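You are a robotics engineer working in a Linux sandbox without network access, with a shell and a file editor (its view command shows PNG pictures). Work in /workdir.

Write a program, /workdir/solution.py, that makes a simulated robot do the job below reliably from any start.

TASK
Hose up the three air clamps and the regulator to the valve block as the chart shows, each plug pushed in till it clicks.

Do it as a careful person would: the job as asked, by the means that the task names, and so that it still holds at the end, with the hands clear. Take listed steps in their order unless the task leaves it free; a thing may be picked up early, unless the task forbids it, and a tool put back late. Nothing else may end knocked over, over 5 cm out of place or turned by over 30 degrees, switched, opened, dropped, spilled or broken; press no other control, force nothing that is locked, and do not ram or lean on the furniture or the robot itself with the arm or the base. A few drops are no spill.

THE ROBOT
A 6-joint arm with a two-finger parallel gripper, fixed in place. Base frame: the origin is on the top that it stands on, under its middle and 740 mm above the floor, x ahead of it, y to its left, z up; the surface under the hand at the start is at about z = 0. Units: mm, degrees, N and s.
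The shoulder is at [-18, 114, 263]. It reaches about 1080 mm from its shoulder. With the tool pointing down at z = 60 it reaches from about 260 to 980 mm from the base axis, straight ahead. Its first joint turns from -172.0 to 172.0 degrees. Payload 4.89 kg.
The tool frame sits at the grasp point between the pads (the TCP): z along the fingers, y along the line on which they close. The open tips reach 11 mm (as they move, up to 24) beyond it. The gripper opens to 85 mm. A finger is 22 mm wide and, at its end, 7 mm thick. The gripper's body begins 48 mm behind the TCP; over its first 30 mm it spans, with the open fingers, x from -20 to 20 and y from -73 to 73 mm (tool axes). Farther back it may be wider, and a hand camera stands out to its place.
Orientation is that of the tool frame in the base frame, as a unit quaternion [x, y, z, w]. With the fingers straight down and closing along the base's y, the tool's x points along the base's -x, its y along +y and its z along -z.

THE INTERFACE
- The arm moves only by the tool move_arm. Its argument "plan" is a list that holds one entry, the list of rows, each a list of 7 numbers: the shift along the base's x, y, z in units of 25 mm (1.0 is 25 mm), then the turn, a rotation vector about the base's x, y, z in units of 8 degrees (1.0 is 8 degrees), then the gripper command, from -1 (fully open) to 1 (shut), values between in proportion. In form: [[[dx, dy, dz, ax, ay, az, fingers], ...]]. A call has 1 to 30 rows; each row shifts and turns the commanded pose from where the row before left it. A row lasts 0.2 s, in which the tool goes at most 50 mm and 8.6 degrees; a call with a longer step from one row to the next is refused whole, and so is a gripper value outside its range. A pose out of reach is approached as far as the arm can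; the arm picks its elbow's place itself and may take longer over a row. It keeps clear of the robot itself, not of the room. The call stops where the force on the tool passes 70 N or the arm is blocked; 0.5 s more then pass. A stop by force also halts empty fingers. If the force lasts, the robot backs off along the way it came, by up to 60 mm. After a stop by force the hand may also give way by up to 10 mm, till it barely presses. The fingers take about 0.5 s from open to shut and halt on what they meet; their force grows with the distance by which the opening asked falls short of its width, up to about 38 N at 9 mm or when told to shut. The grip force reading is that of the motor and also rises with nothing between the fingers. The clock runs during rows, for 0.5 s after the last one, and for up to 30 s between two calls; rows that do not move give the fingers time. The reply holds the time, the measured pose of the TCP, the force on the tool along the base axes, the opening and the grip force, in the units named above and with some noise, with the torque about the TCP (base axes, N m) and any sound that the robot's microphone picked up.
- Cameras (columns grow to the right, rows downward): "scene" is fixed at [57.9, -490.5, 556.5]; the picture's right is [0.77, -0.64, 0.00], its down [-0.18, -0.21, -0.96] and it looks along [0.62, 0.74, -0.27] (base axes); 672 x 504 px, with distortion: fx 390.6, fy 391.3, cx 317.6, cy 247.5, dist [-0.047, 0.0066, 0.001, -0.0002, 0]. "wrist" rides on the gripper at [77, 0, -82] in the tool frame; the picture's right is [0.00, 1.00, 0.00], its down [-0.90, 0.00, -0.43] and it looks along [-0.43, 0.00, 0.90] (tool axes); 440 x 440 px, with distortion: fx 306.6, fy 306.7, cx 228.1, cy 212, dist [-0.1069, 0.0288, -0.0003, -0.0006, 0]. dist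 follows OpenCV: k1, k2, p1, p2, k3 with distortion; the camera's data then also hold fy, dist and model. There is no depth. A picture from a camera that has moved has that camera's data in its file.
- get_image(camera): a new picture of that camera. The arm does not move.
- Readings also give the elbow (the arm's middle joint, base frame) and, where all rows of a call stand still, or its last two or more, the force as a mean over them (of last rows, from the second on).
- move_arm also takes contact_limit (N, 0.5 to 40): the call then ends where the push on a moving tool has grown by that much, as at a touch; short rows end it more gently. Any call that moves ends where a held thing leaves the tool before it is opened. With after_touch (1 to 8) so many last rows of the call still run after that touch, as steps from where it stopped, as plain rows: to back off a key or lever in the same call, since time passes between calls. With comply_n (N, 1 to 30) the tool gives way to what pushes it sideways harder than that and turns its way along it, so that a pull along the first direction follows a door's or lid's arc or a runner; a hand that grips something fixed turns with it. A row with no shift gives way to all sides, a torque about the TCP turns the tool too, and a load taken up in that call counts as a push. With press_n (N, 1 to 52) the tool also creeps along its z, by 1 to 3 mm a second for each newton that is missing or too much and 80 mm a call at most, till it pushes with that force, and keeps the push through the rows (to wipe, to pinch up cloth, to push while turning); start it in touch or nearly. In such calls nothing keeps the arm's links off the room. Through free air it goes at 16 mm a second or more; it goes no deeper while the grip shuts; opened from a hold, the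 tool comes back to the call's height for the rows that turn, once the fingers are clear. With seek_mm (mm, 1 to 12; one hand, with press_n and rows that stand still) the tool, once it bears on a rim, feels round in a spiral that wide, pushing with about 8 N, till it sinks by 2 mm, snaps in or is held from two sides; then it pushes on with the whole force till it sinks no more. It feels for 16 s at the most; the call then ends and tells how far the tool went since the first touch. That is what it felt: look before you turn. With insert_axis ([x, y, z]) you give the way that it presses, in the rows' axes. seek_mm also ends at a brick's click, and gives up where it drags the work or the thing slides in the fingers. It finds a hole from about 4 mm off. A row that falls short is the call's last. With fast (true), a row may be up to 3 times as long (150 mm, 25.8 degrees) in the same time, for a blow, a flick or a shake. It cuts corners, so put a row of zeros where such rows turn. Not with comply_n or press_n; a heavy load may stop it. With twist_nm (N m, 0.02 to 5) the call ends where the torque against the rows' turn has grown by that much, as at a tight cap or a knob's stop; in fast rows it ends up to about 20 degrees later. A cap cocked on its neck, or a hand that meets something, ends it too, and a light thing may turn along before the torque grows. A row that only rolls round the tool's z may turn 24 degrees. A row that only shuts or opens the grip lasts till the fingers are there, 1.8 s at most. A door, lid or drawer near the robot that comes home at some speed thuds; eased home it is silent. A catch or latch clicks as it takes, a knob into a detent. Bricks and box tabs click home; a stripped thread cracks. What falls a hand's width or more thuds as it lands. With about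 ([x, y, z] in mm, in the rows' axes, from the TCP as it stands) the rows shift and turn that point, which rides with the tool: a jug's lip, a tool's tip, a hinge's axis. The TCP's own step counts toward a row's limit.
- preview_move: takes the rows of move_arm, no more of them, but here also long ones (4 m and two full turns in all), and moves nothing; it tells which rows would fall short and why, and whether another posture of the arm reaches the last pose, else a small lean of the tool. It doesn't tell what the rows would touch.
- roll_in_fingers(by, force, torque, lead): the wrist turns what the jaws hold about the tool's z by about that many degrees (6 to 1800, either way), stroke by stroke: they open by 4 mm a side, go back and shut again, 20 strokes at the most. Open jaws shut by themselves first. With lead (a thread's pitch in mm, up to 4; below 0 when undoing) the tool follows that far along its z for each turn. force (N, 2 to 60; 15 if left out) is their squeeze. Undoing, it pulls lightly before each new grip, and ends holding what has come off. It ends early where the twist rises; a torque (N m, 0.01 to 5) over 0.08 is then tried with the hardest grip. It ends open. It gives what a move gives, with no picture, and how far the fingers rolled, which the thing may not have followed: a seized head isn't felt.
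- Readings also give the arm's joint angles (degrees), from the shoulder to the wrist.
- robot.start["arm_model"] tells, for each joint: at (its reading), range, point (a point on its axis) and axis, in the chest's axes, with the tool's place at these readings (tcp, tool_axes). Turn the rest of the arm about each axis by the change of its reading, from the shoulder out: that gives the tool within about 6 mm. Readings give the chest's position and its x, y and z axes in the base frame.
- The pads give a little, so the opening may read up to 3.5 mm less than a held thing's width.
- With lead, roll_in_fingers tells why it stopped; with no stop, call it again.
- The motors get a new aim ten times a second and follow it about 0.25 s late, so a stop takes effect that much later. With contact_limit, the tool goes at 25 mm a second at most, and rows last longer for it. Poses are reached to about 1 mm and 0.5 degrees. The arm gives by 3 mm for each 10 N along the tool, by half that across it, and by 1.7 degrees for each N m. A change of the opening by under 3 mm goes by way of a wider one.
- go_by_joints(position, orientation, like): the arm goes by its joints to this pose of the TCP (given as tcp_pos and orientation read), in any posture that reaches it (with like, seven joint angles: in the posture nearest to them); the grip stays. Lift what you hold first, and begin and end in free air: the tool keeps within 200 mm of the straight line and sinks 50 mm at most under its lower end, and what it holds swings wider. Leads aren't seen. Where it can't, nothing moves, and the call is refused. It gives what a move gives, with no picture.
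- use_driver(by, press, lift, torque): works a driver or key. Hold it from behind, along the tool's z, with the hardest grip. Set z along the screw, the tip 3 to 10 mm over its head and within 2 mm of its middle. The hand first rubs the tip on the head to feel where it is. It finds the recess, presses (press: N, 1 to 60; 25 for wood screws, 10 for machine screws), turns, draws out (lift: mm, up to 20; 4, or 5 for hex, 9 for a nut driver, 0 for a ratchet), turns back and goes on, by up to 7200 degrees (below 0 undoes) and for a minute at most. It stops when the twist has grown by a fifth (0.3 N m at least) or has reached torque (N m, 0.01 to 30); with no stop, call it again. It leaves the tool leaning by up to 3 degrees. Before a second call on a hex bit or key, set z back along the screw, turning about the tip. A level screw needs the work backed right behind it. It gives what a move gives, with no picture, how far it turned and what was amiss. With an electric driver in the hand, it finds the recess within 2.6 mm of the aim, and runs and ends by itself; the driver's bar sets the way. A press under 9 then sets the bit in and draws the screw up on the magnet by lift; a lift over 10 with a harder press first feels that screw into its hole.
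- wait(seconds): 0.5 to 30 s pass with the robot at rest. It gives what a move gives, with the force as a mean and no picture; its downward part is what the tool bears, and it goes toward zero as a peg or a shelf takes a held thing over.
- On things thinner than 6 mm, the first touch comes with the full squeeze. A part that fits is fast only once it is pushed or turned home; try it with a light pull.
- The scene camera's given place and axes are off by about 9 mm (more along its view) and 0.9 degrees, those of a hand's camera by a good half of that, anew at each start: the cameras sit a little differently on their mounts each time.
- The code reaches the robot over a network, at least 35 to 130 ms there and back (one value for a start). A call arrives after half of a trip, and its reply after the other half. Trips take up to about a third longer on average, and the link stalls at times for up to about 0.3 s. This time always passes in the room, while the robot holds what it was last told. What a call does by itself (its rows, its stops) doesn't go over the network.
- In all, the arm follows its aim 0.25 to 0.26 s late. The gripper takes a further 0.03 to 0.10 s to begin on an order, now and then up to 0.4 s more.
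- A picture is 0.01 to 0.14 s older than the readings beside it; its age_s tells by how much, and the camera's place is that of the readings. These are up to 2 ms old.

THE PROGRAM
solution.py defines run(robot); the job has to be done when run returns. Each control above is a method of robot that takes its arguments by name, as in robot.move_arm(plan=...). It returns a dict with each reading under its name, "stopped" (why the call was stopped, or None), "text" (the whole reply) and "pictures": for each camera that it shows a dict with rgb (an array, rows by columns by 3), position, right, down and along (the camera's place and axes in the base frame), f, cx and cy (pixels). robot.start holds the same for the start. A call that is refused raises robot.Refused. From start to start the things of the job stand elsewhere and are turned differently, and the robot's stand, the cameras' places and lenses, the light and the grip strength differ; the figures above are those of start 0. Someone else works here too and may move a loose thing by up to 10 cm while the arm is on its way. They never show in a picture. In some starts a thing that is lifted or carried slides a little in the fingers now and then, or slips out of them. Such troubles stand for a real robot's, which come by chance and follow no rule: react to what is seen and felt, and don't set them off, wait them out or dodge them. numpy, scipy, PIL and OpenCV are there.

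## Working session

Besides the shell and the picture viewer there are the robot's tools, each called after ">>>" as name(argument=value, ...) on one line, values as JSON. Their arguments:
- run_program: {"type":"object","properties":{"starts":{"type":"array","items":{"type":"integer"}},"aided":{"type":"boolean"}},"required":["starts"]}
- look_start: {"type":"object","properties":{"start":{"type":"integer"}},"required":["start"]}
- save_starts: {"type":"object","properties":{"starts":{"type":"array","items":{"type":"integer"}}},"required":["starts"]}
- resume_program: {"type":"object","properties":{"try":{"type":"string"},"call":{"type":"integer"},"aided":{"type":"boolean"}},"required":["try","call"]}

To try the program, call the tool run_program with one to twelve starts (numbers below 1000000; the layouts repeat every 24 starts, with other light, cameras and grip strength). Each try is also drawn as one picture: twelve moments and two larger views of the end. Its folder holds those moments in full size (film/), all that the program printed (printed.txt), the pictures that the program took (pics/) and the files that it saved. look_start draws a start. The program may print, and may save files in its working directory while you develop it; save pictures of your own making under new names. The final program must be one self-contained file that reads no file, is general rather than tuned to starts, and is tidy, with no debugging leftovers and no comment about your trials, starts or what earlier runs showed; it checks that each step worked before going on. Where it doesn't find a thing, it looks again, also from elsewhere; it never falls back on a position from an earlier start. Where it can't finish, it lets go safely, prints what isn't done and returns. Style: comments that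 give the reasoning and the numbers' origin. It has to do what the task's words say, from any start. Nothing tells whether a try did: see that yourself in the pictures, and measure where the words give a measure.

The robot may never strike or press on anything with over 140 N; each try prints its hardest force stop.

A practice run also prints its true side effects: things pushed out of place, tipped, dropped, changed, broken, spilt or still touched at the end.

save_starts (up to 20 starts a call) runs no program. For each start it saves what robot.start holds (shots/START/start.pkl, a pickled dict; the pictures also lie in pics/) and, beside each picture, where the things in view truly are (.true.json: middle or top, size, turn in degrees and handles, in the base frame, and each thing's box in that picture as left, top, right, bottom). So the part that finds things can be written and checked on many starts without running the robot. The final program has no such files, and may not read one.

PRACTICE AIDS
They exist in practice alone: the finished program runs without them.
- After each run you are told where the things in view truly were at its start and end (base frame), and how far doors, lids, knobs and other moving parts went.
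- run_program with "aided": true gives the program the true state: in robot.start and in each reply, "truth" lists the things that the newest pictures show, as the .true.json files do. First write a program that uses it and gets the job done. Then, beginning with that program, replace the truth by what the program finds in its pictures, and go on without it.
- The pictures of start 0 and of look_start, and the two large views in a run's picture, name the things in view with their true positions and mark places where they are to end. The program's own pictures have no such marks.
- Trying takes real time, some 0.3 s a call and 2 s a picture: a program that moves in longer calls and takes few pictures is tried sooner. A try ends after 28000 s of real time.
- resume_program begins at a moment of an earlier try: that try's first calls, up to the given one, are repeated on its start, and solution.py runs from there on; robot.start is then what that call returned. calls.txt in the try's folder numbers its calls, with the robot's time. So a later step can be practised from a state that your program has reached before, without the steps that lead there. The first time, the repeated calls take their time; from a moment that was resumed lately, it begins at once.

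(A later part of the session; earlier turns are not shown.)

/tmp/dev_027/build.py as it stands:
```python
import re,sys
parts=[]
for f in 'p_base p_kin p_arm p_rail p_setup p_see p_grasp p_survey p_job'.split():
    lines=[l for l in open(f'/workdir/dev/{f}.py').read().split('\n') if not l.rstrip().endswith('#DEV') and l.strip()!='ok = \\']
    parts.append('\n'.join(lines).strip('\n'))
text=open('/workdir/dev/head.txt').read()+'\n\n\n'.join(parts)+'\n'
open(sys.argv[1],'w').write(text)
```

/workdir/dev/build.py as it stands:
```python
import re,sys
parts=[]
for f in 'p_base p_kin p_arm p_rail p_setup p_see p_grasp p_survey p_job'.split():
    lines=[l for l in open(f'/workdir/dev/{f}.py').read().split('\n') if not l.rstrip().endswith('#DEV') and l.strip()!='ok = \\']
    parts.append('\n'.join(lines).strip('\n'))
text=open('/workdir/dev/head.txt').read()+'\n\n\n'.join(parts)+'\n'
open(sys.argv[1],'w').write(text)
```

```bash
cd /workdir/dev; cat p_see.py p_grasp.py
```

```text
from p_setup import *  #DEV


def read_diagram(view, rail, strength):
    """Pairs of port indices that the chart's diagram joins in lines of at least this strength, or None.

    The diagram has the ports in the rail's order and gives each hose a level run of its own,
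    so the runs' ends, counted from the left, are the ports.
    """
    # The chart leans back by 25 degrees from an edge 200 mm behind the ports and 180 mm up.
    us, slope = np.arange(-190, 420), np.arange(330, 40, -1)[:, None]
    sheet = rail.at(us, 200 + slope * np.sin(np.radians(25)), 180 + slope * np.cos(np.radians(25)))
    ends = []
    for colour, tint in view.tints.items():
        inked = cv2.dilate((view.sample(tint, sheet) > strength).astype(np.uint8), np.ones((3, 1)))
        # Coloured fringes of the lettering are short, lines that cross cut gaps of up to 10 mm into
        # a run, and the legend's swatches are 25 mm long.
        for step, length in [(cv2.MORPH_OPEN, 11), (cv2.MORPH_CLOSE, 21), (cv2.MORPH_OPEN, 61)]:
            inked = cv2.morphologyEx(inked, step, np.ones((1, length)))
        for left, top, width, height, _ in cv2.connectedComponentsWithStats(inked)[2][1:]:
            if height < 16 and left > 0:
                ends += [(left, top, colour), (left + width, top, colour)]
    ends.sort()
    if [colour for _, _, colour in ends] != list(PORT_COLOUR):
        return None
    pairs = [(i, j) for j in range(len(ends)) for i in range(j) if ends[i][1:] == ends[j][1:]]
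    return sorted(pairs) if 2 * len(pairs) == len(PORTS) else None


def read_chart(arm, rail):
    """The pairs of ports that are to be joined. The whole diagram is in view from 180 mm back on."""
    for u, n, z, lean in [(110, -180, 470, 90), (110, -230, 480, 85), (90, -200, 440, 90), (110, -190, 420, 80),
                          (80, -240, 430, 85), (150, -200, 400, 100), (100, -170, 520, 80)]:
        pose = camera_pose(rail.at(u, n, z), rail.yaw, lean)
        if arm.reaches(pose):
            arm.go(pose, opening=85, rest=1)
            view = arm.look()
            for strength in (0.45, 0.6, 0.35, 0.75):
                pairs = read_diagram(view, rail, strength)
                if pairs:
                    return pairs
    raise GiveUp("the chart could not be read")


# A plug, measured along its axis from the middle of its hexagonal body (mm).
HEX_HALF_LENGTH, HEX_HALF_WIDTH, STEM_TIP, TUBE_START = 14.0, 8.5, 29.0, -21.0
AXIS_HEIGHT = 7.4  # of a plug that lies on a flat
TUBE_LENGTH, TUBE_RADIUS = 422.0, 4.0


def flat(degrees):
    """Unit vectors on the bench (u, n) for headings counted from n towards -u, as yaw counts."""
    return np.stack([-np.sin(np.radians(degrees)), np.cos(np.radians(degrees))], -1)


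def patch(along, across):
    return np.array([(a, b) for a in along for b in across], float)


def spread_out(places, angles, points):
    """Points given as (along, across) for things at these places and headings."""
    ahead, right = flat(np.asarray(angles))[..., None, :], flat(np.asarray(angles) - 90)[..., None, :]
    return np.asarray(places)[..., None, :] + points[:, :1] * ahead + points[:, 1:] * right


class Plug:
    def __init__(self, colour, place, angle, height=AXIS_HEIGHT, score=1.0):
        self.colour, self.place, self.angle = colour, np.array(place, float), wrap(angle)
        self.height, self.score = height, score

    def at(self, along, across=0.0):
        return self.place + along * flat(self.angle) + across * flat(self.angle - 90)

    def __repr__(self):  #DEV
        return f"{self.colour[0]}({self.place[0]:.0f},{self.place[1]:.0f},{self.angle:.0f}{'' if self.height == AXIS_HEIGHT else f',z{self.height:.0f}'}|{self.score:.2f})"  #DEV


class Bench:
    """Pictures laid flat at one height, one cell a millimetre, in (u, n).

    Of three pictures from different places the middle value is kept. That shows what lies at this
    height and drops the hoses that hang above it, since they shift from picture to picture.
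    """

    BODY = patch(np.linspace(-12, 12, 9), np.linspace(-6.5, 6.5, 5))
    ENDS = patch((-18, -17, 17, 18), np.linspace(-7, 7, 5))
    FLANKS = patch(np.linspace(-10, 10, 5), (-11.5, 11.5))
    TUBE = patch(np.linspace(-36, -24, 5), (-1, 1))
    STEM = patch(np.linspace(21, 33, 5), (-1, 1))

    def __init__(self, rail, views, height=AXIS_HEIGHT):
        self.view = views[0]  #DEV
        self.rail, self.height, self.eye = rail, height, rail.local(views[0].at)
        rim = rail.local(views[0].on_plane([(0, 0), (439, 0), (0, 439), (439, 439)], rail.at(0, 0, height)))[:, :2]
        self.corner = np.maximum(rim.min(0), (-480, -440)).round()
        far = np.maximum(np.minimum(rim.max(0), (700, 20)), self.corner + 50)
        us, ns = np.arange(self.corner[0], far[0]), np.arange(self.corner[1], far[1])
        maps = [view.project(rail.at(us, ns[:, None], height)).astype(np.float32) for view in views]
        layers = []
        for view, pixels in zip(views, maps):
            tint = {colour: cv2.remap(tint, pixels, None, cv2.INTER_LINEAR) for colour, tint in view.tints.items()}
            # The rail's base plate is blue too. Its lip stands 10 mm out and is far darker than a hose.
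            bright = cv2.remap(view.rgb.max(2), pixels, None, cv2.INTER_LINEAR)
            tint["blue"][(ns[:, None] > -14) & (bright < 1.15 * np.median(view.rgb.max(2)))] = 0
            layers.append([tint[colour] for colour in COLOURS])
        # Where blue meets yellow the blur leaves a grey seam, which is closed here.
        covered = [cv2.morphologyEx(np.max(layer, 0), cv2.MORPH_CLOSE, np.ones((5, 5))) for layer in layers]
        self.any, self.always = np.median(covered, 0), np.min(covered, 0)
        # What is covered in every picture may have any colour that shows there in one of them.
        self.tint = dict(zip(COLOURS, np.maximum(np.median(layers, 0), 0.8 * np.max(layers, 0) * self.always)))
        self.first = np.max(layers[0], 0)  # everything in the first picture, at whatever height
        self.lying = np.max(layers, 1).min(0)
        # The open fingers fill the lower corners, give or take the camera's seat.
        clear = np.ones(views[0].rgb.shape[:2], np.float32)
        clear[235:, :160] = clear[235:, 300:] = clear[390:] = 0
        self.seen = cv2.remap(clear, maps[0], None, cv2.INTER_LINEAR)

    def read(self, layer, points):
        cells = (np.asarray(points) - self.corner).astype(np.float32)
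        values = cv2.remap(layer, cells.reshape(-1, cells.shape[-2], 2), None, cv2.INTER_LINEAR)
        return values.reshape(cells.shape[:-1])

    def in_line(self, places, height, new_height):
        """Where the first picture's lines of sight through places at one height pass another."""
        return self.eye[:2] + (places - self.eye[:2]) * (self.eye[2] - new_height) / (self.eye[2] - height)

    def plug_scores(self, colour, places, angles):
        """How like a plug the picture is there: a filled body, cut off at both ends by bare metal,
        with tube behind it and none ahead. Where another hose hides the body it counts half."""
        own = self.tint[colour]

        def mean(layer, points):
            return self.read(layer, spread_out(places, angles, points)).mean(-1)

        return (0.5 * mean(own, self.BODY) + 0.5 * mean(self.any, self.BODY) - 0.5 * mean(own, self.ENDS)
                - 0.15 * mean(own, self.FLANKS) + 0.2 * (mean(own, self.TUBE) - mean(own, self.STEM) - 1))

    def refine(self, plug, steps=(2, 1, 0.5, 0.25)):
        offsets = np.array([(u, n, a) for u in (-1, 0, 1) for n in (-1, 0, 1) for a in (-3, 0, 3)], float)
        state = np.r_[plug.place, plug.angle]
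        for step in np.repeat(steps, 3):
            trials = state + step * offsets
            scores = self.plug_scores(plug.colour, trials[:, :2], trials[:, 2])
            state = trials[scores.argmax()]
        return Plug(plug.colour, state[:2], state[2], self.height, scores.max())

    def plugs(self, colour, near=None):
        """The plugs of this colour at this height, or only those round a given place. Half hidden
        ones score 0.7 or more, tubes that cross 0.65 at most."""
        thick = (cv2.blur(self.any, (13, 13)) > 0.7) & (cv2.blur(self.tint[colour], (13, 13)) > 0.5)
        places = np.argwhere(thick[::3, ::3])[:, ::-1] * 3 + self.corner
        places = places[(places[:, 1] < -18) & (near is None or np.linalg.norm(places - near, axis=1) < 16)]
        if not len(places):
            return []
        angles = np.arange(0, 360, 12.0)
        scores = np.array([self.plug_scores(colour, places, np.full(len(places), angle)) for angle in angles])
        found, best = [], scores.max(0)
        while best.max() > 0.45:
            k = best.argmax()
            plug = self.refine(Plug(colour, places[k], angles[scores[:, k].argmax()]))
            best[np.linalg.norm(places - places[k], axis=1) < 12] = 0
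            if plug.score > 0.68 and all(np.linalg.norm(plug.place - other.place) > 14 for other in found):
                found.append(plug)
        return found

    def sharpness(self, plug):
        """The share of the plug's outline that all pictures fill: near 1 only at its true height."""
        outline = patch(np.linspace(-13, 13, 9), np.linspace(-7.5, 7.5, 9))
        return self.read(self.always, spread_out(plug.place, plug.angle, outline)).mean()

    def follow(self, colour, start, angle, reach=TUBE_LENGTH / 2 + 50):
        """Ways from a tube's end to a little past its middle: for each 5 mm step of a beam search,
        the places, headings, costs and parents.

        Bare bench costs much, a stretch hidden by another hose or a finger little. The hoses keep
        their U, so a bend is dear in a leg and cheap in the middle. Its cost has a cap, since a
        loop that stands on edge looks like a hairpin.
        """
        own = cv2.blur(self.tint[colour], (3, 3))
        gain = 2 * own + (1 - own) * np.maximum(1.6 * self.any, 1.2 * (1 - self.seen))
        turns = np.array([-75, -45, -26, -15, -8, -3, 0, 3, 8, 15, 26, 45, 75.0])
        places = spread_out(start, angle, patch([0], (-4, -2, 0, 2, 4)))
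        angles, costs, steps = np.full(5, float(angle)), np.zeros(5), []
        for length in np.arange(5, reach, 5):
            bend = (turns / 16) ** 2 if length < TUBE_LENGTH / 2 - 45 else (turns / 40) ** 2
            new_angles = angles[:, None] + turns
            new_places = places[:, None] + 5 * flat(new_angles)
            new_costs = (costs[:, None] + np.minimum(bend, 2 + abs(turns) / 20) + 2 - self.read(gain, new_places)).ravel()
            new_angles, new_places = new_angles.ravel(), new_places.reshape(-1, 2)
            order = np.argsort(new_costs)[:3000]
            cells = np.c_[new_places[order] // 2.5, new_angles[order] % 360 // 12] @ [1e7, 1e3, 1]
            keep = order[np.sort(np.unique(cells, return_index=True)[1])][:600]
            places, angles, costs = new_places[keep], new_angles[keep], new_costs[keep]
            steps.append((places, angles, costs, keep // len(turns)))
        return steps


def way_to(steps, last, index):
    """Places, 5 mm apart, along the followed way that ends in this state."""
    way = []
    for places, _, _, parents in steps[last::-1]:
        way.insert(0, places[index])
        index = parents[index]
    return np.array(way)


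def join(one, other):
    """Cost and course of the best tube of the right length made of two followed halves."""
    middle = int(TUBE_LENGTH / 10)
    near = range(middle - 9, len(other))
    # With the root of its cost as a further coordinate, the nearest state is the cheapest to join.
    states = np.vstack([np.c_[other[k][0] / 3, -3 * flat(other[k][1]),
                              np.sqrt(other[k][2] + ((5 * (middle + k + 2) - TUBE_LENGTH) / 14) ** 2)] for k in near])
    origins = [(k, i) for k in near for i in range(len(other[k][0]))]
    places, angles, costs, _ = one[middle]
    gaps, partners = cKDTree(states).query(np.c_[places / 3, 3 * flat(angles), 0 * costs])
    best = np.argmin(costs + gaps ** 2)
    return costs[best] + gaps[best] ** 2, np.vstack([way_to(one, middle, best), way_to(other, *origins[partners[best]])[::-1]])


def cheapest_pairing(costs, left):
    """Total cost and pairs of the best pairing. An end may stay single (its mate is out of sight)
    at about the cost of a tube that is badly hidden."""
    if not left:
        return 0.0, []
    first, rest = left[0], left[1:]
    total, pairs = cheapest_pairing(costs, rest)
    options = [(total + 20, pairs)]
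    for mate in rest:
        total, pairs = cheapest_pairing(costs, [k for k in rest if k != mate])
        options.append((total + costs[first, mate], pairs + [(first, mate)]))
    return min(options)
from p_see import *  #DEV

# The edge of the shut fingertips that is lowest when the hand leans (tool frame), and their size.
FINGER_CORNER = np.array([-11.0, 0.0, 23.7])
FINGER_WIDTH, FINGER_THICKNESS = 22.0, 7.0
WEDGE_OPENINGS = (11, 17, 23)  # from just over a plug's top flat (8.5) to clear of its corners (17)
HOVER, SKIM = 70.0, 20.0  # heights of that edge: over the hanging hoses (54), over lying plugs (17)


def gripper_hull(opening):
    """Points all over the fingers, their linkage, the body and the camera (tool frame)."""
    points = []
    for back in np.arange(0, 140, 6.0):
        # Outline from the data sheet and the hand camera's view of the fingers.
        stations = [0, 20, 38, 50, 72, 95, 110, 140]
        outer = np.interp(back, stations, np.r_[opening / 2 + np.array([7, 9, 18, 32]), 55 + opening / 5, 66, 45, 40])
        half = np.interp(back, stations, [11, 11, 12, 14, 18, 20, 38, 38])
        for y in np.linspace(opening / 2 * (back < 50), outer, int(outer / 7) + 1):
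            points += [(x, side * y, FINGER_CORNER[2] - back) for x in (-half, 0, half) for side in (-1, 1)]
    return np.vstack([points, CAMERA_AT + np.array(list(product((-15, 15), (-20, 0, 20), (-15, 15))))])


def room(rail, plugged, pose, opening):
    """Least distance (mm) from the gripper to the rail and to the plugs that are in it."""
    u, n, z = rail.local(pose[0] + pose[1].apply(gripper_hull(opening))).T
    # Front and top of the base plate, the blocks, the valves and the clamps, from their pictures.
    gaps = [np.maximum(front - n, z - top).min() for front, top in [(-10, 8), (0, 90), (5, 130), (20, 220)]]
    for port in plugged:
        # The first 10 mm of tube behind the ferrule hardly give either.
        gaps.append(np.hypot(np.hypot(u - PORT_U[port], z - PORT_HEIGHT), np.minimum(n + 38, 0)).min() - HEX_HALF_WIDTH)
    return min(gaps)


@dataclass
class Grasp:
    """A way to take a plug. The fingers' lowest edge comes down at `place`, the hand heads along
    `angle`. Offsets from there: at `entry` it passes the hanging hoses, at `back` it starts its
    last descent (getting there shut), and at `way_out` it takes the plug up past them."""

    rail: Rail
    plug: Plug
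    part: str  # "body", "stem" or "tube"; the last two only serve to lay it elsewhere
    cost: float
    place: np.ndarray
    angle: float
    lean: float
    opening: float
    forward: float = 0.0  # along the plug and its tube, from where it is held for plugging in
    tight: bool = False  # the fingers first have to wedge a neighbour aside
    raised: float = 0.0  # of what is gripped, over where it would lie on the bench
    roll: float = 0.0
    entry: np.ndarray = field(default_factory=lambda: np.zeros(2))
    back: np.ndarray = field(default_factory=lambda: np.zeros(2))
    way_out: np.ndarray = field(default_factory=lambda: np.zeros(2))
    final: bool = False  # good enough to plug in with
    height: float = 0.0  # of the lowest edge over the bench when the fingers shut

    def pose(self, height, offset=0.0, place=None, angle=None):
        place, angle = self.place if place is None else place, self.angle if angle is None else angle
        turn = Rotation.from_rotvec(self.roll * heading(self.rail.yaw + angle), degrees=True) * hand(self.rail.yaw + angle, self.lean)
        lower_finger = (self.opening / 2 + FINGER_THICKNESS) * np.sin(np.radians(abs(self.roll)))
        return self.rail.at(*(place + offset), height + lower_finger) - turn.apply(FINGER_CORNER), turn

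    def likeness(self, other):
        """1 for the same grasp of the same plug, a half for one of the same kind, else 0."""
        if np.linalg.norm(self.plug.place - other.plug.place) > 20 or (self.part, self.tight) != (other.part, other.tight):
            return 0
        return 1 if abs(self.forward - other.forward) < 15 * (self.part == "tube") + 3 and abs(wrap(self.angle - other.angle)) < 8 else 0.5

    def __repr__(self):  #DEV
        return f"[{self.part}{'!' * self.tight} a{(self.place-self.plug.place)@flat(self.plug.angle):.0f} l{self.lean} y{self.angle-self.plug.angle:.0f} r{self.roll} o{self.opening:.0f}{' z%d' % self.raised if self.raised else ''}{' slant' * int(self.back.any())} e{self.entry.round()}{'' if np.allclose(self.entry, self.way_out) else ' x' + str(self.way_out.round())} c{self.cost:.1f}]"  #DEV


def grip_offset(lean):
    """Where the fingers' lowest edge goes along a plug, so that their front edge stays 4 mm behind
    the body's front and cannot meet the port before the plug clicks."""
    return HEX_HALF_LENGTH - 4 - FINGER_WIDTH * np.cos(np.radians(lean))


def footprint(along, lean, across):
    """What a finger covers within 13 mm of the bench, where it would meet a plug or a tube on a tube."""
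    slope = np.tan(np.radians(max(lean, 1)))
    return patch(np.linspace(along - 13 * slope - 1, along + min(FINGER_WIDTH * np.cos(np.radians(lean)), 13 / slope) + 1, 9), across)


def fit_fingers(bench, taken, centre, angle, along, lean, half):
    """Place, opening and play of fingers that stand round something `half` wide at `centre` and
    clear of what is `taken`, or None."""
    across, free = np.arange(half + 2.5, half + 15, 0.5), []
    for side in (-1, 1):
        hit = bench.read(taken, spread_out(centre, angle, footprint(along, lean, side * across))).reshape(-1, len(across)).max(0) > 0.45
        free.append((across[hit.argmax()] if hit.any() else across[-1]) - FINGER_THICKNESS - 1)
    if min(free) < half + 1:
        return None
    return centre + along * flat(angle) + (free[1] - free[0]) / 2 * flat(angle - 90), sum(free), min(free) - half


def handles(rail, bench, plug):
    """The grasps for which the fingers fit round the plug."""
    lying = cv2.blur(bench.lying, (3, 3))
    for lean, forward in product((45, 35, 25, 10, 0, -15), (0, -6, 7, 14)):
        along, cost = grip_offset(max(lean, 25)) + forward, abs(lean - 45) / 12 + abs(forward) / 10
        blocked = bench.read(lying, spread_out(plug.place, plug.angle, footprint(along, lean, (-17, -14, -11, 11, 14, 17)))).mean()
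        yield Grasp(rail, plug, "body", cost + 4 + 25 * blocked, plug.at(along), plug.angle, lean, WEDGE_OPENINGS[-1], forward, True)
        for skew in (0, -10, 10, -20, 20, -30, 30):
            half = HEX_HALF_WIDTH * np.cos(np.radians(skew)) + HEX_HALF_LENGTH * abs(np.sin(np.radians(skew)))
            fit = fit_fingers(bench, lying, plug.place, plug.angle + skew, along, lean, half)
            if fit:
                yield Grasp(rail, plug, "body", cost + (skew / 12) ** 2 + (6.5 - fit[2]) / 3, fit[0], plug.angle + skew, lean, fit[1], forward)
    fit = fit_fingers(bench, lying, plug.place, plug.angle, HEX_HALF_LENGTH + 2, 0, TUBE_RADIUS)
    if fit:
        yield Grasp(rail, plug, "stem", 9 + (6.5 - fit[2]) / 3, fit[0], plug.angle, 0, fit[1])


def depth_under(span, places):
    """How far (mm) places on the bench lie inside the V in which a hose hangs between two ports.
    Seen from above, its legs turn inwards 55 mm from the face and meet at 205 mm."""
    left, right = PORT_U[list(span)]
    u, n = np.moveaxis(np.asarray(places, float), -1, 0)
    return (right - left) / 2 * np.minimum((n + 205) / 150, 1) - abs(u - (left + right) / 2)


def hanging(bench, outward=0):
    """A test of how much hanging hose lies over an outline at given places and heading.
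    With `outward` (1 or -1) the outline is also to be on that side of any hose near by."""
    aloft = cv2.blur(bench.first * (1 - cv2.dilate(bench.lying, np.ones((5, 5)))), (3, 3))
    if outward:
        aloft = cv2.dilate(aloft, np.ones((1, 46)), anchor=(0 if outward > 0 else 45, 0))

    def test(places, angle, outline):
        points = spread_out(places, np.full(len(places), angle), outline)
        return bench.read(aloft, bench.in_line(points, PORT_HEIGHT, bench.height)).max(-1) > 0.4

    return test


def fingertips(grasp, opening):
    half = opening / 2 + FINGER_THICKNESS + 1.5
    return patch(np.linspace(-4, FINGER_WIDTH * np.cos(np.radians(grasp.lean)) + 5, 9), np.linspace(-half, half, 13))


def find_way_out(grasp, in_the_way):
    """The nearest offset at which the held plug rises clear of the hanging hoses and to which the
    fingers get without pushing one along. A hose that it lifted would be dragged to the port."""
    steps = patch(range(-60, 21, 4), range(-60, 61, 4))
    steps = steps[np.argsort(np.linalg.norm(steps, axis=1))]
    steps = steps[~in_the_way(grasp.plug.place + grasp.entry + steps, grasp.plug.angle, patch(range(-9, 34, 3), range(-9, 10, 3)))]
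    for share in (1, 0.75, 0.5, 0.25):
        if len(steps):
            steps = steps[~in_the_way(grasp.place + grasp.entry + share * steps, grasp.angle, fingertips(grasp, 0))]
    return grasp.entry + (steps[0] if len(steps) else 0)


def find_way_in(grasp, plugged, in_the_way):
    """The grasp with a way down to it that meets neither the rail nor a hanging hose, or None."""
    def clear(heights, offset, opening):
        return all(room(grasp.rail, plugged, grasp.pose(grasp.raised + height, offset), opening) > 0.5 for height in heights)

    if not clear((1, 10, SKIM), 0, grasp.opening):
        # Along their own length the fingers get in under the plugs that are in the rail.
        back = -SKIM * np.tan(np.radians(grasp.lean)) * flat(grasp.angle)
        if grasp.tight or not all(clear([1 + share * SKIM], share * back, grasp.opening) for share in (0, 0.5, 1)):
            return None
        grasp = replace(grasp, back=back, entry=back, cost=grasp.cost + 1)
    upwards = np.arange(SKIM, HOVER + 1 - grasp.raised, 10)
    over = grasp.raised > 20 or not in_the_way((grasp.place + grasp.back)[None], grasp.angle, fingertips(grasp, grasp.opening))[0]
    if over and clear(upwards, grasp.back, grasp.opening):
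        return grasp
    offsets = patch(range(-40, 21, 4), range(-56, 57, 4))
    offsets = spread_out(grasp.back, grasp.angle, offsets[np.argsort(np.linalg.norm(offsets, axis=1))][1:])
    for offset in offsets[~in_the_way(grasp.place + offsets, grasp.angle, fingertips(grasp, 0))][:60]:
        if clear(upwards, offset, 0):
            return replace(grasp, entry=offset, cost=grasp.cost + 1 + np.linalg.norm(offset - grasp.back) / 20)
    return None


def best_grasp(arm, plugged, grasps, spoilt, in_the_way, serves=lambda grasp: True):
    """The cheapest of the grasps that serve and can be carried out, or None. Those like earlier ones that
    came to nothing (`spoilt`) cost more."""
    best = None
    for grasp in grasps:
        grasp.cost += 4 * (not grasp.final) + 4 * sum(grasp.likeness(other) for other in spoilt)
    for grasp in sorted(grasps, key=lambda each: each.cost):
        if best and grasp.cost >= best.cost:
            break
        if room(grasp.rail, plugged, grasp.pose(grasp.raised + 1), grasp.opening) > 0.5 and arm.reaches(grasp.pose(grasp.raised), grasp.pose(HOVER), bent=15):
            grasp = find_way_in(grasp, plugged, in_the_way)
            if grasp and not (best and best.cost < grasp.cost) and serves(grasp):
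                best = grasp
    return best


def plan_grasp(arm, plugged, bench, plug, leans, spoilt, keep_out, outward, draped):
    """The best grasp of the plug itself, or None. `leans` are those with which its port can be
    reached, `keep_out` the spans that it had better not be lifted from, since its hose would then
    hook round theirs. If its tube is `draped` over other hoses, only its nose is on the bench."""
    raised, grasps = max(plug.height - AXIS_HEIGHT, 7 * draped), []
    for grasp, roll in product(list(handles(bench.rail, bench, plug)), (0, -6, -12)):
        on_body = grasp.part == "body"
        if on_body or not roll:
            final = on_body and not (roll or grasp.forward) and raised <= 14 and grasp.lean in leans
            depth = max([depth_under(span, grasp.place) for span in keep_out], default=0)
            grasps.append(replace(grasp, raised=raised, roll=roll, final=final, cost=grasp.cost - roll / 3 + np.clip(depth / 4, 0, 10)))
    depth = max([depth_under(span, plug.place) for span in keep_out], default=-np.inf)
    for side in [outward] * int(-30 < depth < 35) + [0]:
        in_the_way = hanging(bench, side)
        best = best_grasp(arm, plugged, [replace(grasp) for grasp in grasps], spoilt, in_the_way)
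        if best:
            return replace(best, way_out=find_way_out(best, in_the_way))
    return None
```

```bash
cd /workdir/dev; for f in p_*.py; do cp $f bak/${f%.py}_028.py; done; python3 build.py /workdir/solution.py; wc /workdir/solution.py; cat p_base.py p_rail.py p_setup.py | head -330
```

```text
 1689 11609 90470 /workdir/solution.py
from dataclasses import dataclass, field, replace
from functools import cached_property
from itertools import combinations, product

import numpy as np
import cv2
from scipy import ndimage
from scipy.optimize import least_squares
from scipy.spatial import cKDTree
from scipy.spatial.transform import Rotation

UP = np.array([0.0, 0.0, 1.0])
COLOURS = ("red", "blue", "yellow")


class GiveUp(Exception):
    """The job cannot be carried on."""


def heading(degrees):
    return np.array([np.cos(np.radians(degrees)), np.sin(np.radians(degrees)), 0.0])


def wrap(degrees):
    return (degrees + 180.0) % 360.0 - 180.0


def bearing(vector):
    return np.degrees(np.arctan2(vector[1], vector[0]))


def hand(yaw, lean):
    """Tool orientation whose fingers point `lean` degrees from straight down towards `yaw`.

    The fingers close level and across that heading; the camera is on the leading side.
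    """
    ahead, s, c = heading(yaw), np.sin(np.radians(lean)), np.cos(np.radians(lean))
    x, z = ahead * c + UP * s, ahead * s - UP * c
    return Rotation.from_matrix(np.c_[x, np.cross(z, x), z])


class View:
    """A picture with its lens and its place. `mount` corrects the camera's seat on the hand:
    a shift (mm) and a rotation vector (degrees) in the camera's own axes."""

    def __init__(self, picture, mount=(0, 0, 0, 0, 0, 0)):
        self.rgb = np.asarray(picture["rgb"])
        self.K = np.array([[picture["f"], 0, picture["cx"]],
                           [0, picture.get("fy", picture["f"]), picture["cy"]], [0, 0, 1.0]])
        self.dist = np.array(picture.get("dist", np.zeros(5)), float)
        self.told_at = np.array(picture["position"], float)
        self.told_axes = Rotation.from_matrix(np.c_[picture["right"], picture["down"], picture["along"]]).as_matrix()
        self.seat(mount)

    @cached_property
    def tints(self):
        return tints(self.rgb)

    def seat(self, mount):
        self.at = self.told_at + self.told_axes @ np.array(mount[:3], float)
        self.axes = self.told_axes @ Rotation.from_rotvec(np.array(mount[3:], float), degrees=True).as_matrix()

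    def project(self, points):
        """Pixels of points; those behind or far beside the lens land outside the picture."""
        c = (np.asarray(points, float) - self.at) @ self.axes
        depth = np.maximum(c[..., 2], 1e-3)
        x, y = np.clip(c[..., 0] / depth, -2, 2), np.clip(c[..., 1] / depth, -2, 2)
        k1, k2, p1, p2, k3 = self.dist
        r2 = x * x + y * y
        gain = 1 + r2 * (k1 + r2 * (k2 + r2 * k3))
        u = x * gain + 2 * p1 * x * y + p2 * (r2 + 2 * x * x)
        v = y * gain + p1 * (r2 + 2 * y * y) + 2 * p2 * x * y
        pixels = np.stack([u * self.K[0, 0] + self.K[0, 2], v * self.K[1, 1] + self.K[1, 2]], -1)
        return np.where(c[..., 2:] > 1, pixels, -1000.0)

    def straighten(self, pixels):
        """Pixels as points on the plane one unit ahead of an ideal lens."""
        return cv2.undistortPoints(np.asarray(pixels, float).reshape(-1, 1, 2), self.K, self.dist)[:, 0]

    def on_plane(self, pixels, origin, normal=UP):
        flat = self.straighten(pixels)
        rays = np.c_[flat, np.ones(len(flat))] @ self.axes.T
        reach = (np.asarray(origin) - self.at) @ normal / (rays @ normal)
        return self.at + rays * np.where(reach > 0, reach, 1e6)[:, None]

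    def sees(self, points, margin=0):
        pixels = self.project(points)
        return np.all((pixels >= margin) & (pixels <= np.array(self.rgb.shape[1::-1]) - 1 - margin), -1)

    def sample(self, image, points):
        """Values of an image of this view at a 2-D array of points; 0 outside it."""
        return cv2.remap(image, self.project(points).astype(np.float32), None, cv2.INTER_LINEAR)


def tints(rgb):
    """How strongly each pixel shows each hose colour: about 1 on a plug, 0 on anything grey.

    The colour cast is taken out first: most of any picture here is grey. The strength is the
    saturation, which hardly depends on the light (0.6 on all three plastics). Hue limits lie
    halfway to the nearest other paint, the orange clamp and the green frames.
    """
    pixels = rgb[::4, ::4].reshape(-1, 3).astype(np.float32) + 1
    pixels = pixels[(pixels.max(1) < 250) & (pixels.mean(1) >= np.percentile(pixels.mean(1), 30))]
    cast = np.median(pixels / pixels.mean(1, keepdims=True), 0)
    r, g, b = np.moveaxis(rgb.astype(np.float32) / cast, -1, 0)
    bright = np.maximum(np.maximum(r, g), b) + 12
    warm = (g - b) / np.maximum(r - b, 1)
    cool = (g - r) / np.maximum(b - r, 1)
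    chromas = {"red": (r - np.maximum(g, b)) * (warm < 0.2) * (warm > -0.4),
               "yellow": (r - b) * (warm > 0.5) * (warm < 1.15),
               "blue": (b - r) * (cool > -0.05) * (cool < 0.65)}
    result = {}
    for colour, chroma in chromas.items():
        chroma = np.maximum(chroma * (bright > 45), 0).astype(np.float32)
        # Blur widens what is saturated, so an edge is put where the chroma is down to about half.
        share = chroma / (cv2.dilate(chroma, np.ones((5, 5))) + 1)
        result[colour] = (np.clip(chroma / bright / 0.5, 0, 1) * np.clip((share - 0.25) / 0.35, 0, 1)).astype(np.float32)
    return result


def rough_hose_area(views):
    """Middle of the hoses on the bench and the direction in which they are spread, or None.

    Yellow is used since nothing else on the bench has it. Its lines on the chart are told apart
    by their white ground.
    """
    cells = []
    for view in views:
        bright = view.rgb.max(2)
        ground = cv2.medianBlur(view.rgb.min(2), 15)
        rows, cols = np.nonzero((view.tints["yellow"] > 0.55) & (ground < 0.72 * bright))
        if len(rows):
            points = view.on_plane(np.c_[cols, rows], 5 * UP)[:, :2]
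            cells += list(np.round(points[np.linalg.norm(points, axis=1) < 1100] / 10))
    if len(cells) < 20:
        return None
    cells = np.unique(cells, axis=0) * 10
    # Keep the densest patch of the size that three hoses lying abreast can have.
    tree = cKDTree(cells)
    middle = cells[np.argmax(tree.query_ball_point(cells, 250, return_length=True))]
    for _ in range(3):
        patch = cells[tree.query_ball_point(middle, 350)]
        middle = patch.mean(0)
    spread = np.linalg.svd(patch - middle, full_matrices=False)[2][0]
    return np.r_[middle, 0], bearing(spread if spread @ middle > 0 else -spread)
from p_arm import *  #DEV

# The ports from left to right, with their ring colour and their place along the rail (mm from P),
# as triangulated with the hand camera. All lie in one upright face.
PORTS = [("REGULATOR OUT", "red", -187), ("GREEN CLOSE", "blue", -105), ("GREEN OPEN", "yellow", -69),
         ("P", "red", 0), ("1A", "blue", 36), ("1B", "yellow", 72), ("2A", "blue", 108),
         ("2B", "yellow", 144), ("3A", "blue", 180), ("3B", "yellow", 216),
         ("ORANGE CLOSE", "blue", 285), ("ORANGE OPEN", "yellow", 321),
         ("WHITE CLOSE", "blue", 385), ("WHITE OPEN", "yellow", 421)]
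PORT_NAME, PORT_COLOUR, PORT_U = (np.array(column) for column in zip(*PORTS))
PORT_HEIGHT = 50.0
RING_RADIUS = 12.0


class Rail:
    """Frame of the rail: u along the ports, n into them, z up; origin on the bench under port P."""

    def __init__(self, x, y, z, yaw):
        self.values = np.array([x, y, z, yaw], float)
        self.origin, self.yaw = self.values[:3], yaw
        self.u, self.n = heading(yaw - 90), heading(yaw)

    def at(self, u, n, z):
        u, n, z = (np.asarray(v, float)[..., None] for v in (u, n, z))
        return self.origin + u * self.u + n * self.n + z * UP

    def local(self, points):
        return (np.asarray(points) - self.origin) @ np.c_[self.u, self.n, UP]

    def port(self, index):
        return self.at(PORT_U[index], 0, PORT_HEIGHT)


def match_rail(view):
    """The rail's rough frame from one high view, by laying the port pattern over colour spots."""
    spots = {}
    for colour, tint in view.tints.items():
        solid = (tint > 0.5) & (view.rgb.max(2) > 70)
        _, _, stats, middles = cv2.connectedComponentsWithStats(solid.astype(np.uint8))
        small = (stats[:, cv2.CC_STAT_AREA] > 12) & (stats[:, 2:4].max(1) < 32)
        spots[colour] = view.on_plane(middles[small], PORT_HEIGHT * UP) if small.any() else np.zeros((0, 3))

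    def matches(rail, within):
        found = []
        for index, colour in enumerate(PORT_COLOUR):
            gaps = np.linalg.norm(spots[colour] - rail.port(index), axis=1)
            if len(gaps) and gaps.min() < within:
                found.append((index, spots[colour][gaps.argmin()]))
        return found

    best, best_count = None, 6
    for blue in spots["blue"]:
        for yellow in spots["yellow"]:
            if abs(np.linalg.norm(yellow - blue) - 36) > 5:
                continue
            yaw = bearing(yellow - blue) + 90
            for u in PORT_U[PORT_COLOUR == "blue"]:
                rail = Rail(*(blue - u * heading(yaw - 90))[:2], 0, yaw)
                for within in (12, 10, 7):
                    found = matches(rail, within)
                    if len(found) < 3:
                        break
                    us, points = PORT_U[[i for i, _ in found]], np.array([p for _, p in found])
                    way = bearing((us - us.mean()) @ points)
                    rail = Rail(*(points.mean(0) - us.mean() * heading(way))[:2], 0, way + 90)
                if len(found) > best_count:
                    best, best_count = rail, len(found)
    return best


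def find_rings(view, rail, slack):
    """Pixels of the middles of the whole port rings in view, by port index."""
    us, zs = np.arange(-220, 460, 0.5), np.arange(10, 90, 0.5)
    face = rail.at(us[None, :], 0, zs[:, None])
    outside = ~view.sees(face, 2)
    found = {}
    for colour, tint in view.tints.items():
        labels, _ = ndimage.label(ndimage.binary_fill_holes(view.sample(tint, face) > 0.5))
        for label, box in enumerate(ndimage.find_objects(labels), 1):
            rows, cols = np.nonzero(labels[box] == label)
            if len(rows) < 500 or ndimage.binary_dilation(labels == label)[outside].any():
                continue
            u, z = us[cols + box[1].start], zs[rows + box[0].start]
            # An even disc spreads by half its radius in every direction.
            radii = 2 * np.sqrt(np.linalg.eigvalsh(np.cov(u, z)))
            index = np.argmin(abs(PORT_U - u.mean()) + 1000 * (PORT_COLOUR != colour))
            if np.all(abs(radii / RING_RADIUS - 1) < slack) and abs(PORT_U[index] - u.mean()) < 18:
                found[index] = view.project(rail.at(u.mean(), 0, z.mean()))
    return found


def fit_rail_and_mount(views, rail):
    """The rail's frame and the camera's true seat together, from the rings seen in several views."""
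    mount = np.zeros(6)
    for slack in (0.3, 0.1):
        rings = [find_rings(view, rail, slack) for view in views]
        if sum(len(found) > 1 for found in rings) < 4:
            return None

        def misses(x):
            errors = [x[4:] / [8, 8, 8, 1, 1, 1] * 0.3]  # the seat is told to about 5 mm and half a degree
            for view, found in zip(views, rings):
                view.seat(x[4:])
                if found:
                    errors.append((view.project(Rail(*x[:4]).port(list(found))) - list(found.values())).ravel())
            return np.concatenate(errors)

        fit = least_squares(misses, np.r_[rail.values, mount], loss="soft_l1", f_scale=0.5)
        rail, mount, error = Rail(*fit.x[:4]), fit.x[4:], np.median(abs(misses(fit.x)))
    return (rail, mount, error) if error < 0.8 else None
from p_rail import *  #DEV


def locate_rail(arm):
    """The rail's rough frame, from above the hoses; failing that, from all round the robot."""
    views = [View(picture) for picture in arm.robot.start["pictures"].values()]
    for sweep in (None, None, 45, 0, -45, 70):
        area = rough_hose_area(views)
        if sweep is None and area:
            # The hoses' middle comes out too far along the bench, since far pixels cover more of it.
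            middle, along = area
            pose = camera_pose(middle - 130 * heading(along) + 480 * UP, along + 90)
        else:
            pose = camera_pose(560 * heading(sweep or 0) + 480 * UP, (sweep or 0) + 130)
        for _ in range(8):
            if arm.reaches(pose):
                arm.swing(pose)
                views.append(arm.look())
                rail = match_rail(views[-1])
                if rail:
                    return rail
                break
            pose = pose[0] * [0.95, 0.95, 1], pose[1]
    raise GiveUp("the ports were not found")


def within_reach(arm, rail, pose, pivot):
    """The pose, leant sideways about the pivot just as far as the arm needs to get there, or None."""
    for roll in (0, -10, -20, -30, -40, 10, 20, 30):
        leant = turned(pose, pivot, roll * rail.n)
        if arm.reaches(leant):
            return leant
    return None


def calibrate(arm, rail):
    """Fit the rail and the camera's seat from near views at different headings and leans."""
    views = []
    for back in (0, 25):
        for u, n, z, yaw, lean in [(-130, -110, 85, 0, 50), (-20, -120, 85, -35, 55), (90, -170, 150, 0, 30),
                                   (130, -120, 85, 35, 50), (250, -120, 110, -30, 40), (340, -110, 90, -20, 50)]:
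            place = rail.at(u, n - back, z + back)
            pose = within_reach(arm, rail, (place, hand(rail.yaw + yaw, lean)), place)
            if pose and arm.go(pose, rest=1):
                views.append(arm.look())
        fit = fit_rail_and_mount(views, rail)
        if fit:
            rail, arm.mount, error = fit
            arm.cal = views; print('cal', rail.values.round(2), arm.mount.round(2), round(error, 2))  #DEV
            return rail
    raise GiveUp("the ports could not be measured")


def look_down(arm, rail, u):
    """Three views of the ports and the bench's whole depth round `u`, the steepest first.

    They lie 140 mm apart, which shifts a hanging hose by more than its width against the bench.
    Looking 8 degrees backwards puts nearly everything above the open fingers in the picture.
    """
    def pose(eye_u, n, height):
        eye, roll = rail.at(eye_u, n, height), np.degrees(np.arctan2(0.8 * (eye_u - u), height))
        return turned(camera_pose(eye, rail.yaw, CAMERA_LEAN - 8), eye, roll * rail.n)

    steepest = next((eye_u for eye_u in np.linspace(u, PORT_U.mean(), 12) if arm.reaches(pose(eye_u, -165, 440))), u)
    others = [pose(steepest + aside, n, height) for aside, n, height in
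              [(-140, -180, 440), (140, -180, 440), (90, -130, 340), (-280, -165, 440), (280, -165, 440)]]
    views = []
    for each in [other for other in others if arm.reaches(other)][:2] + [pose(steepest, -165, 440)]:
        arm.go(each, opening=85, rest=2)
        views.insert(0, arm.look())
    return views
```

>>> run_program(starts=[210])

```text
start 210: the program ran to its end; ended at 1120 s after 604 calls; force stops 0; side effects: none; picture: runs/029_start210/film.png
truly, at the start (base frame, mm): red air hose middle [180.0, -304.0, 4.0]; red hose plug middle [192.0, -176.0, 8.0], turned -16.0 degrees; red hose plug middle [237.0, -189.0, 8.0], turned -16.0 degrees; blue air hose middle [320.0, -332.0, 4.0]; blue hose plug middle [328.0, -203.0, 8.0], turned -14.0 degrees; blue hose plug middle [374.0, -215.0, 8.0], turned -14.0 degrees; yellow air hose middle [441.0, -312.0, 6.0]; yellow hose plug middle [461.0, -188.0, 9.0], turned 175.0 degrees; yellow hose plug middle [497.0, -200.0, 8.0], turned 150.0 degrees; blue air hose middle [588.0, -246.0, 4.0]; blue hose plug middle [576.0, -120.0, 8.0], turned -3.0 degrees; blue hose plug middle [595.0, -119.0, 8.0], turned 6.0 degrees; yellow air hose middle [656.0, -262.0, 4.0]; yellow hose plug middle [654.0, -133.0, 8.0], turned -10.0 degrees; yellow hose plug middle [701.0, -141.0, 8.0], turned -10.0 degrees; blue air hose middle [817.0, -268.0, 4.0]
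truly, at the end (base frame, mm): red air hose middle [350.0, -189.0, 42.0]; red hose plug middle [255.0, -69.0, 50.0], turned 1.0 degrees; red hose plug middle [442.0, -69.0, 50.0], turned 0.0 degrees; blue air hose middle [445.0, -185.0, 39.0]; blue hose plug middle [337.0, -69.0, 50.0], turned 0.0 degrees; blue hose plug middle [550.0, -69.0, 50.0], turned 0.0 degrees; yellow air hose middle [479.0, -184.0, 38.0]; yellow hose plug middle [586.0, -69.0, 50.0], turned 180.0 degrees; yellow hose plug middle [373.0, -69.0, 50.0], turned -179.0 degrees; blue air hose middle [602.0, -178.0, 32.0]; blue hose plug middle [478.0, -69.0, 50.0], turned 1.0 degrees; blue hose plug middle [727.0, -69.0, 50.0], turned -1.0 degrees; yellow air hose middle [637.0, -179.0, 34.0]; yellow hose plug middle [514.0, -69.0, 50.0], turned 1.0 degrees; yellow hose plug middle [762.0, -69.0, 50.0], turned -2.0 degrees; blue air hose middle [724.0, -186.0, 36.0]
All 7 hoses are connected as the chart shows, and every plug has clicked.
```

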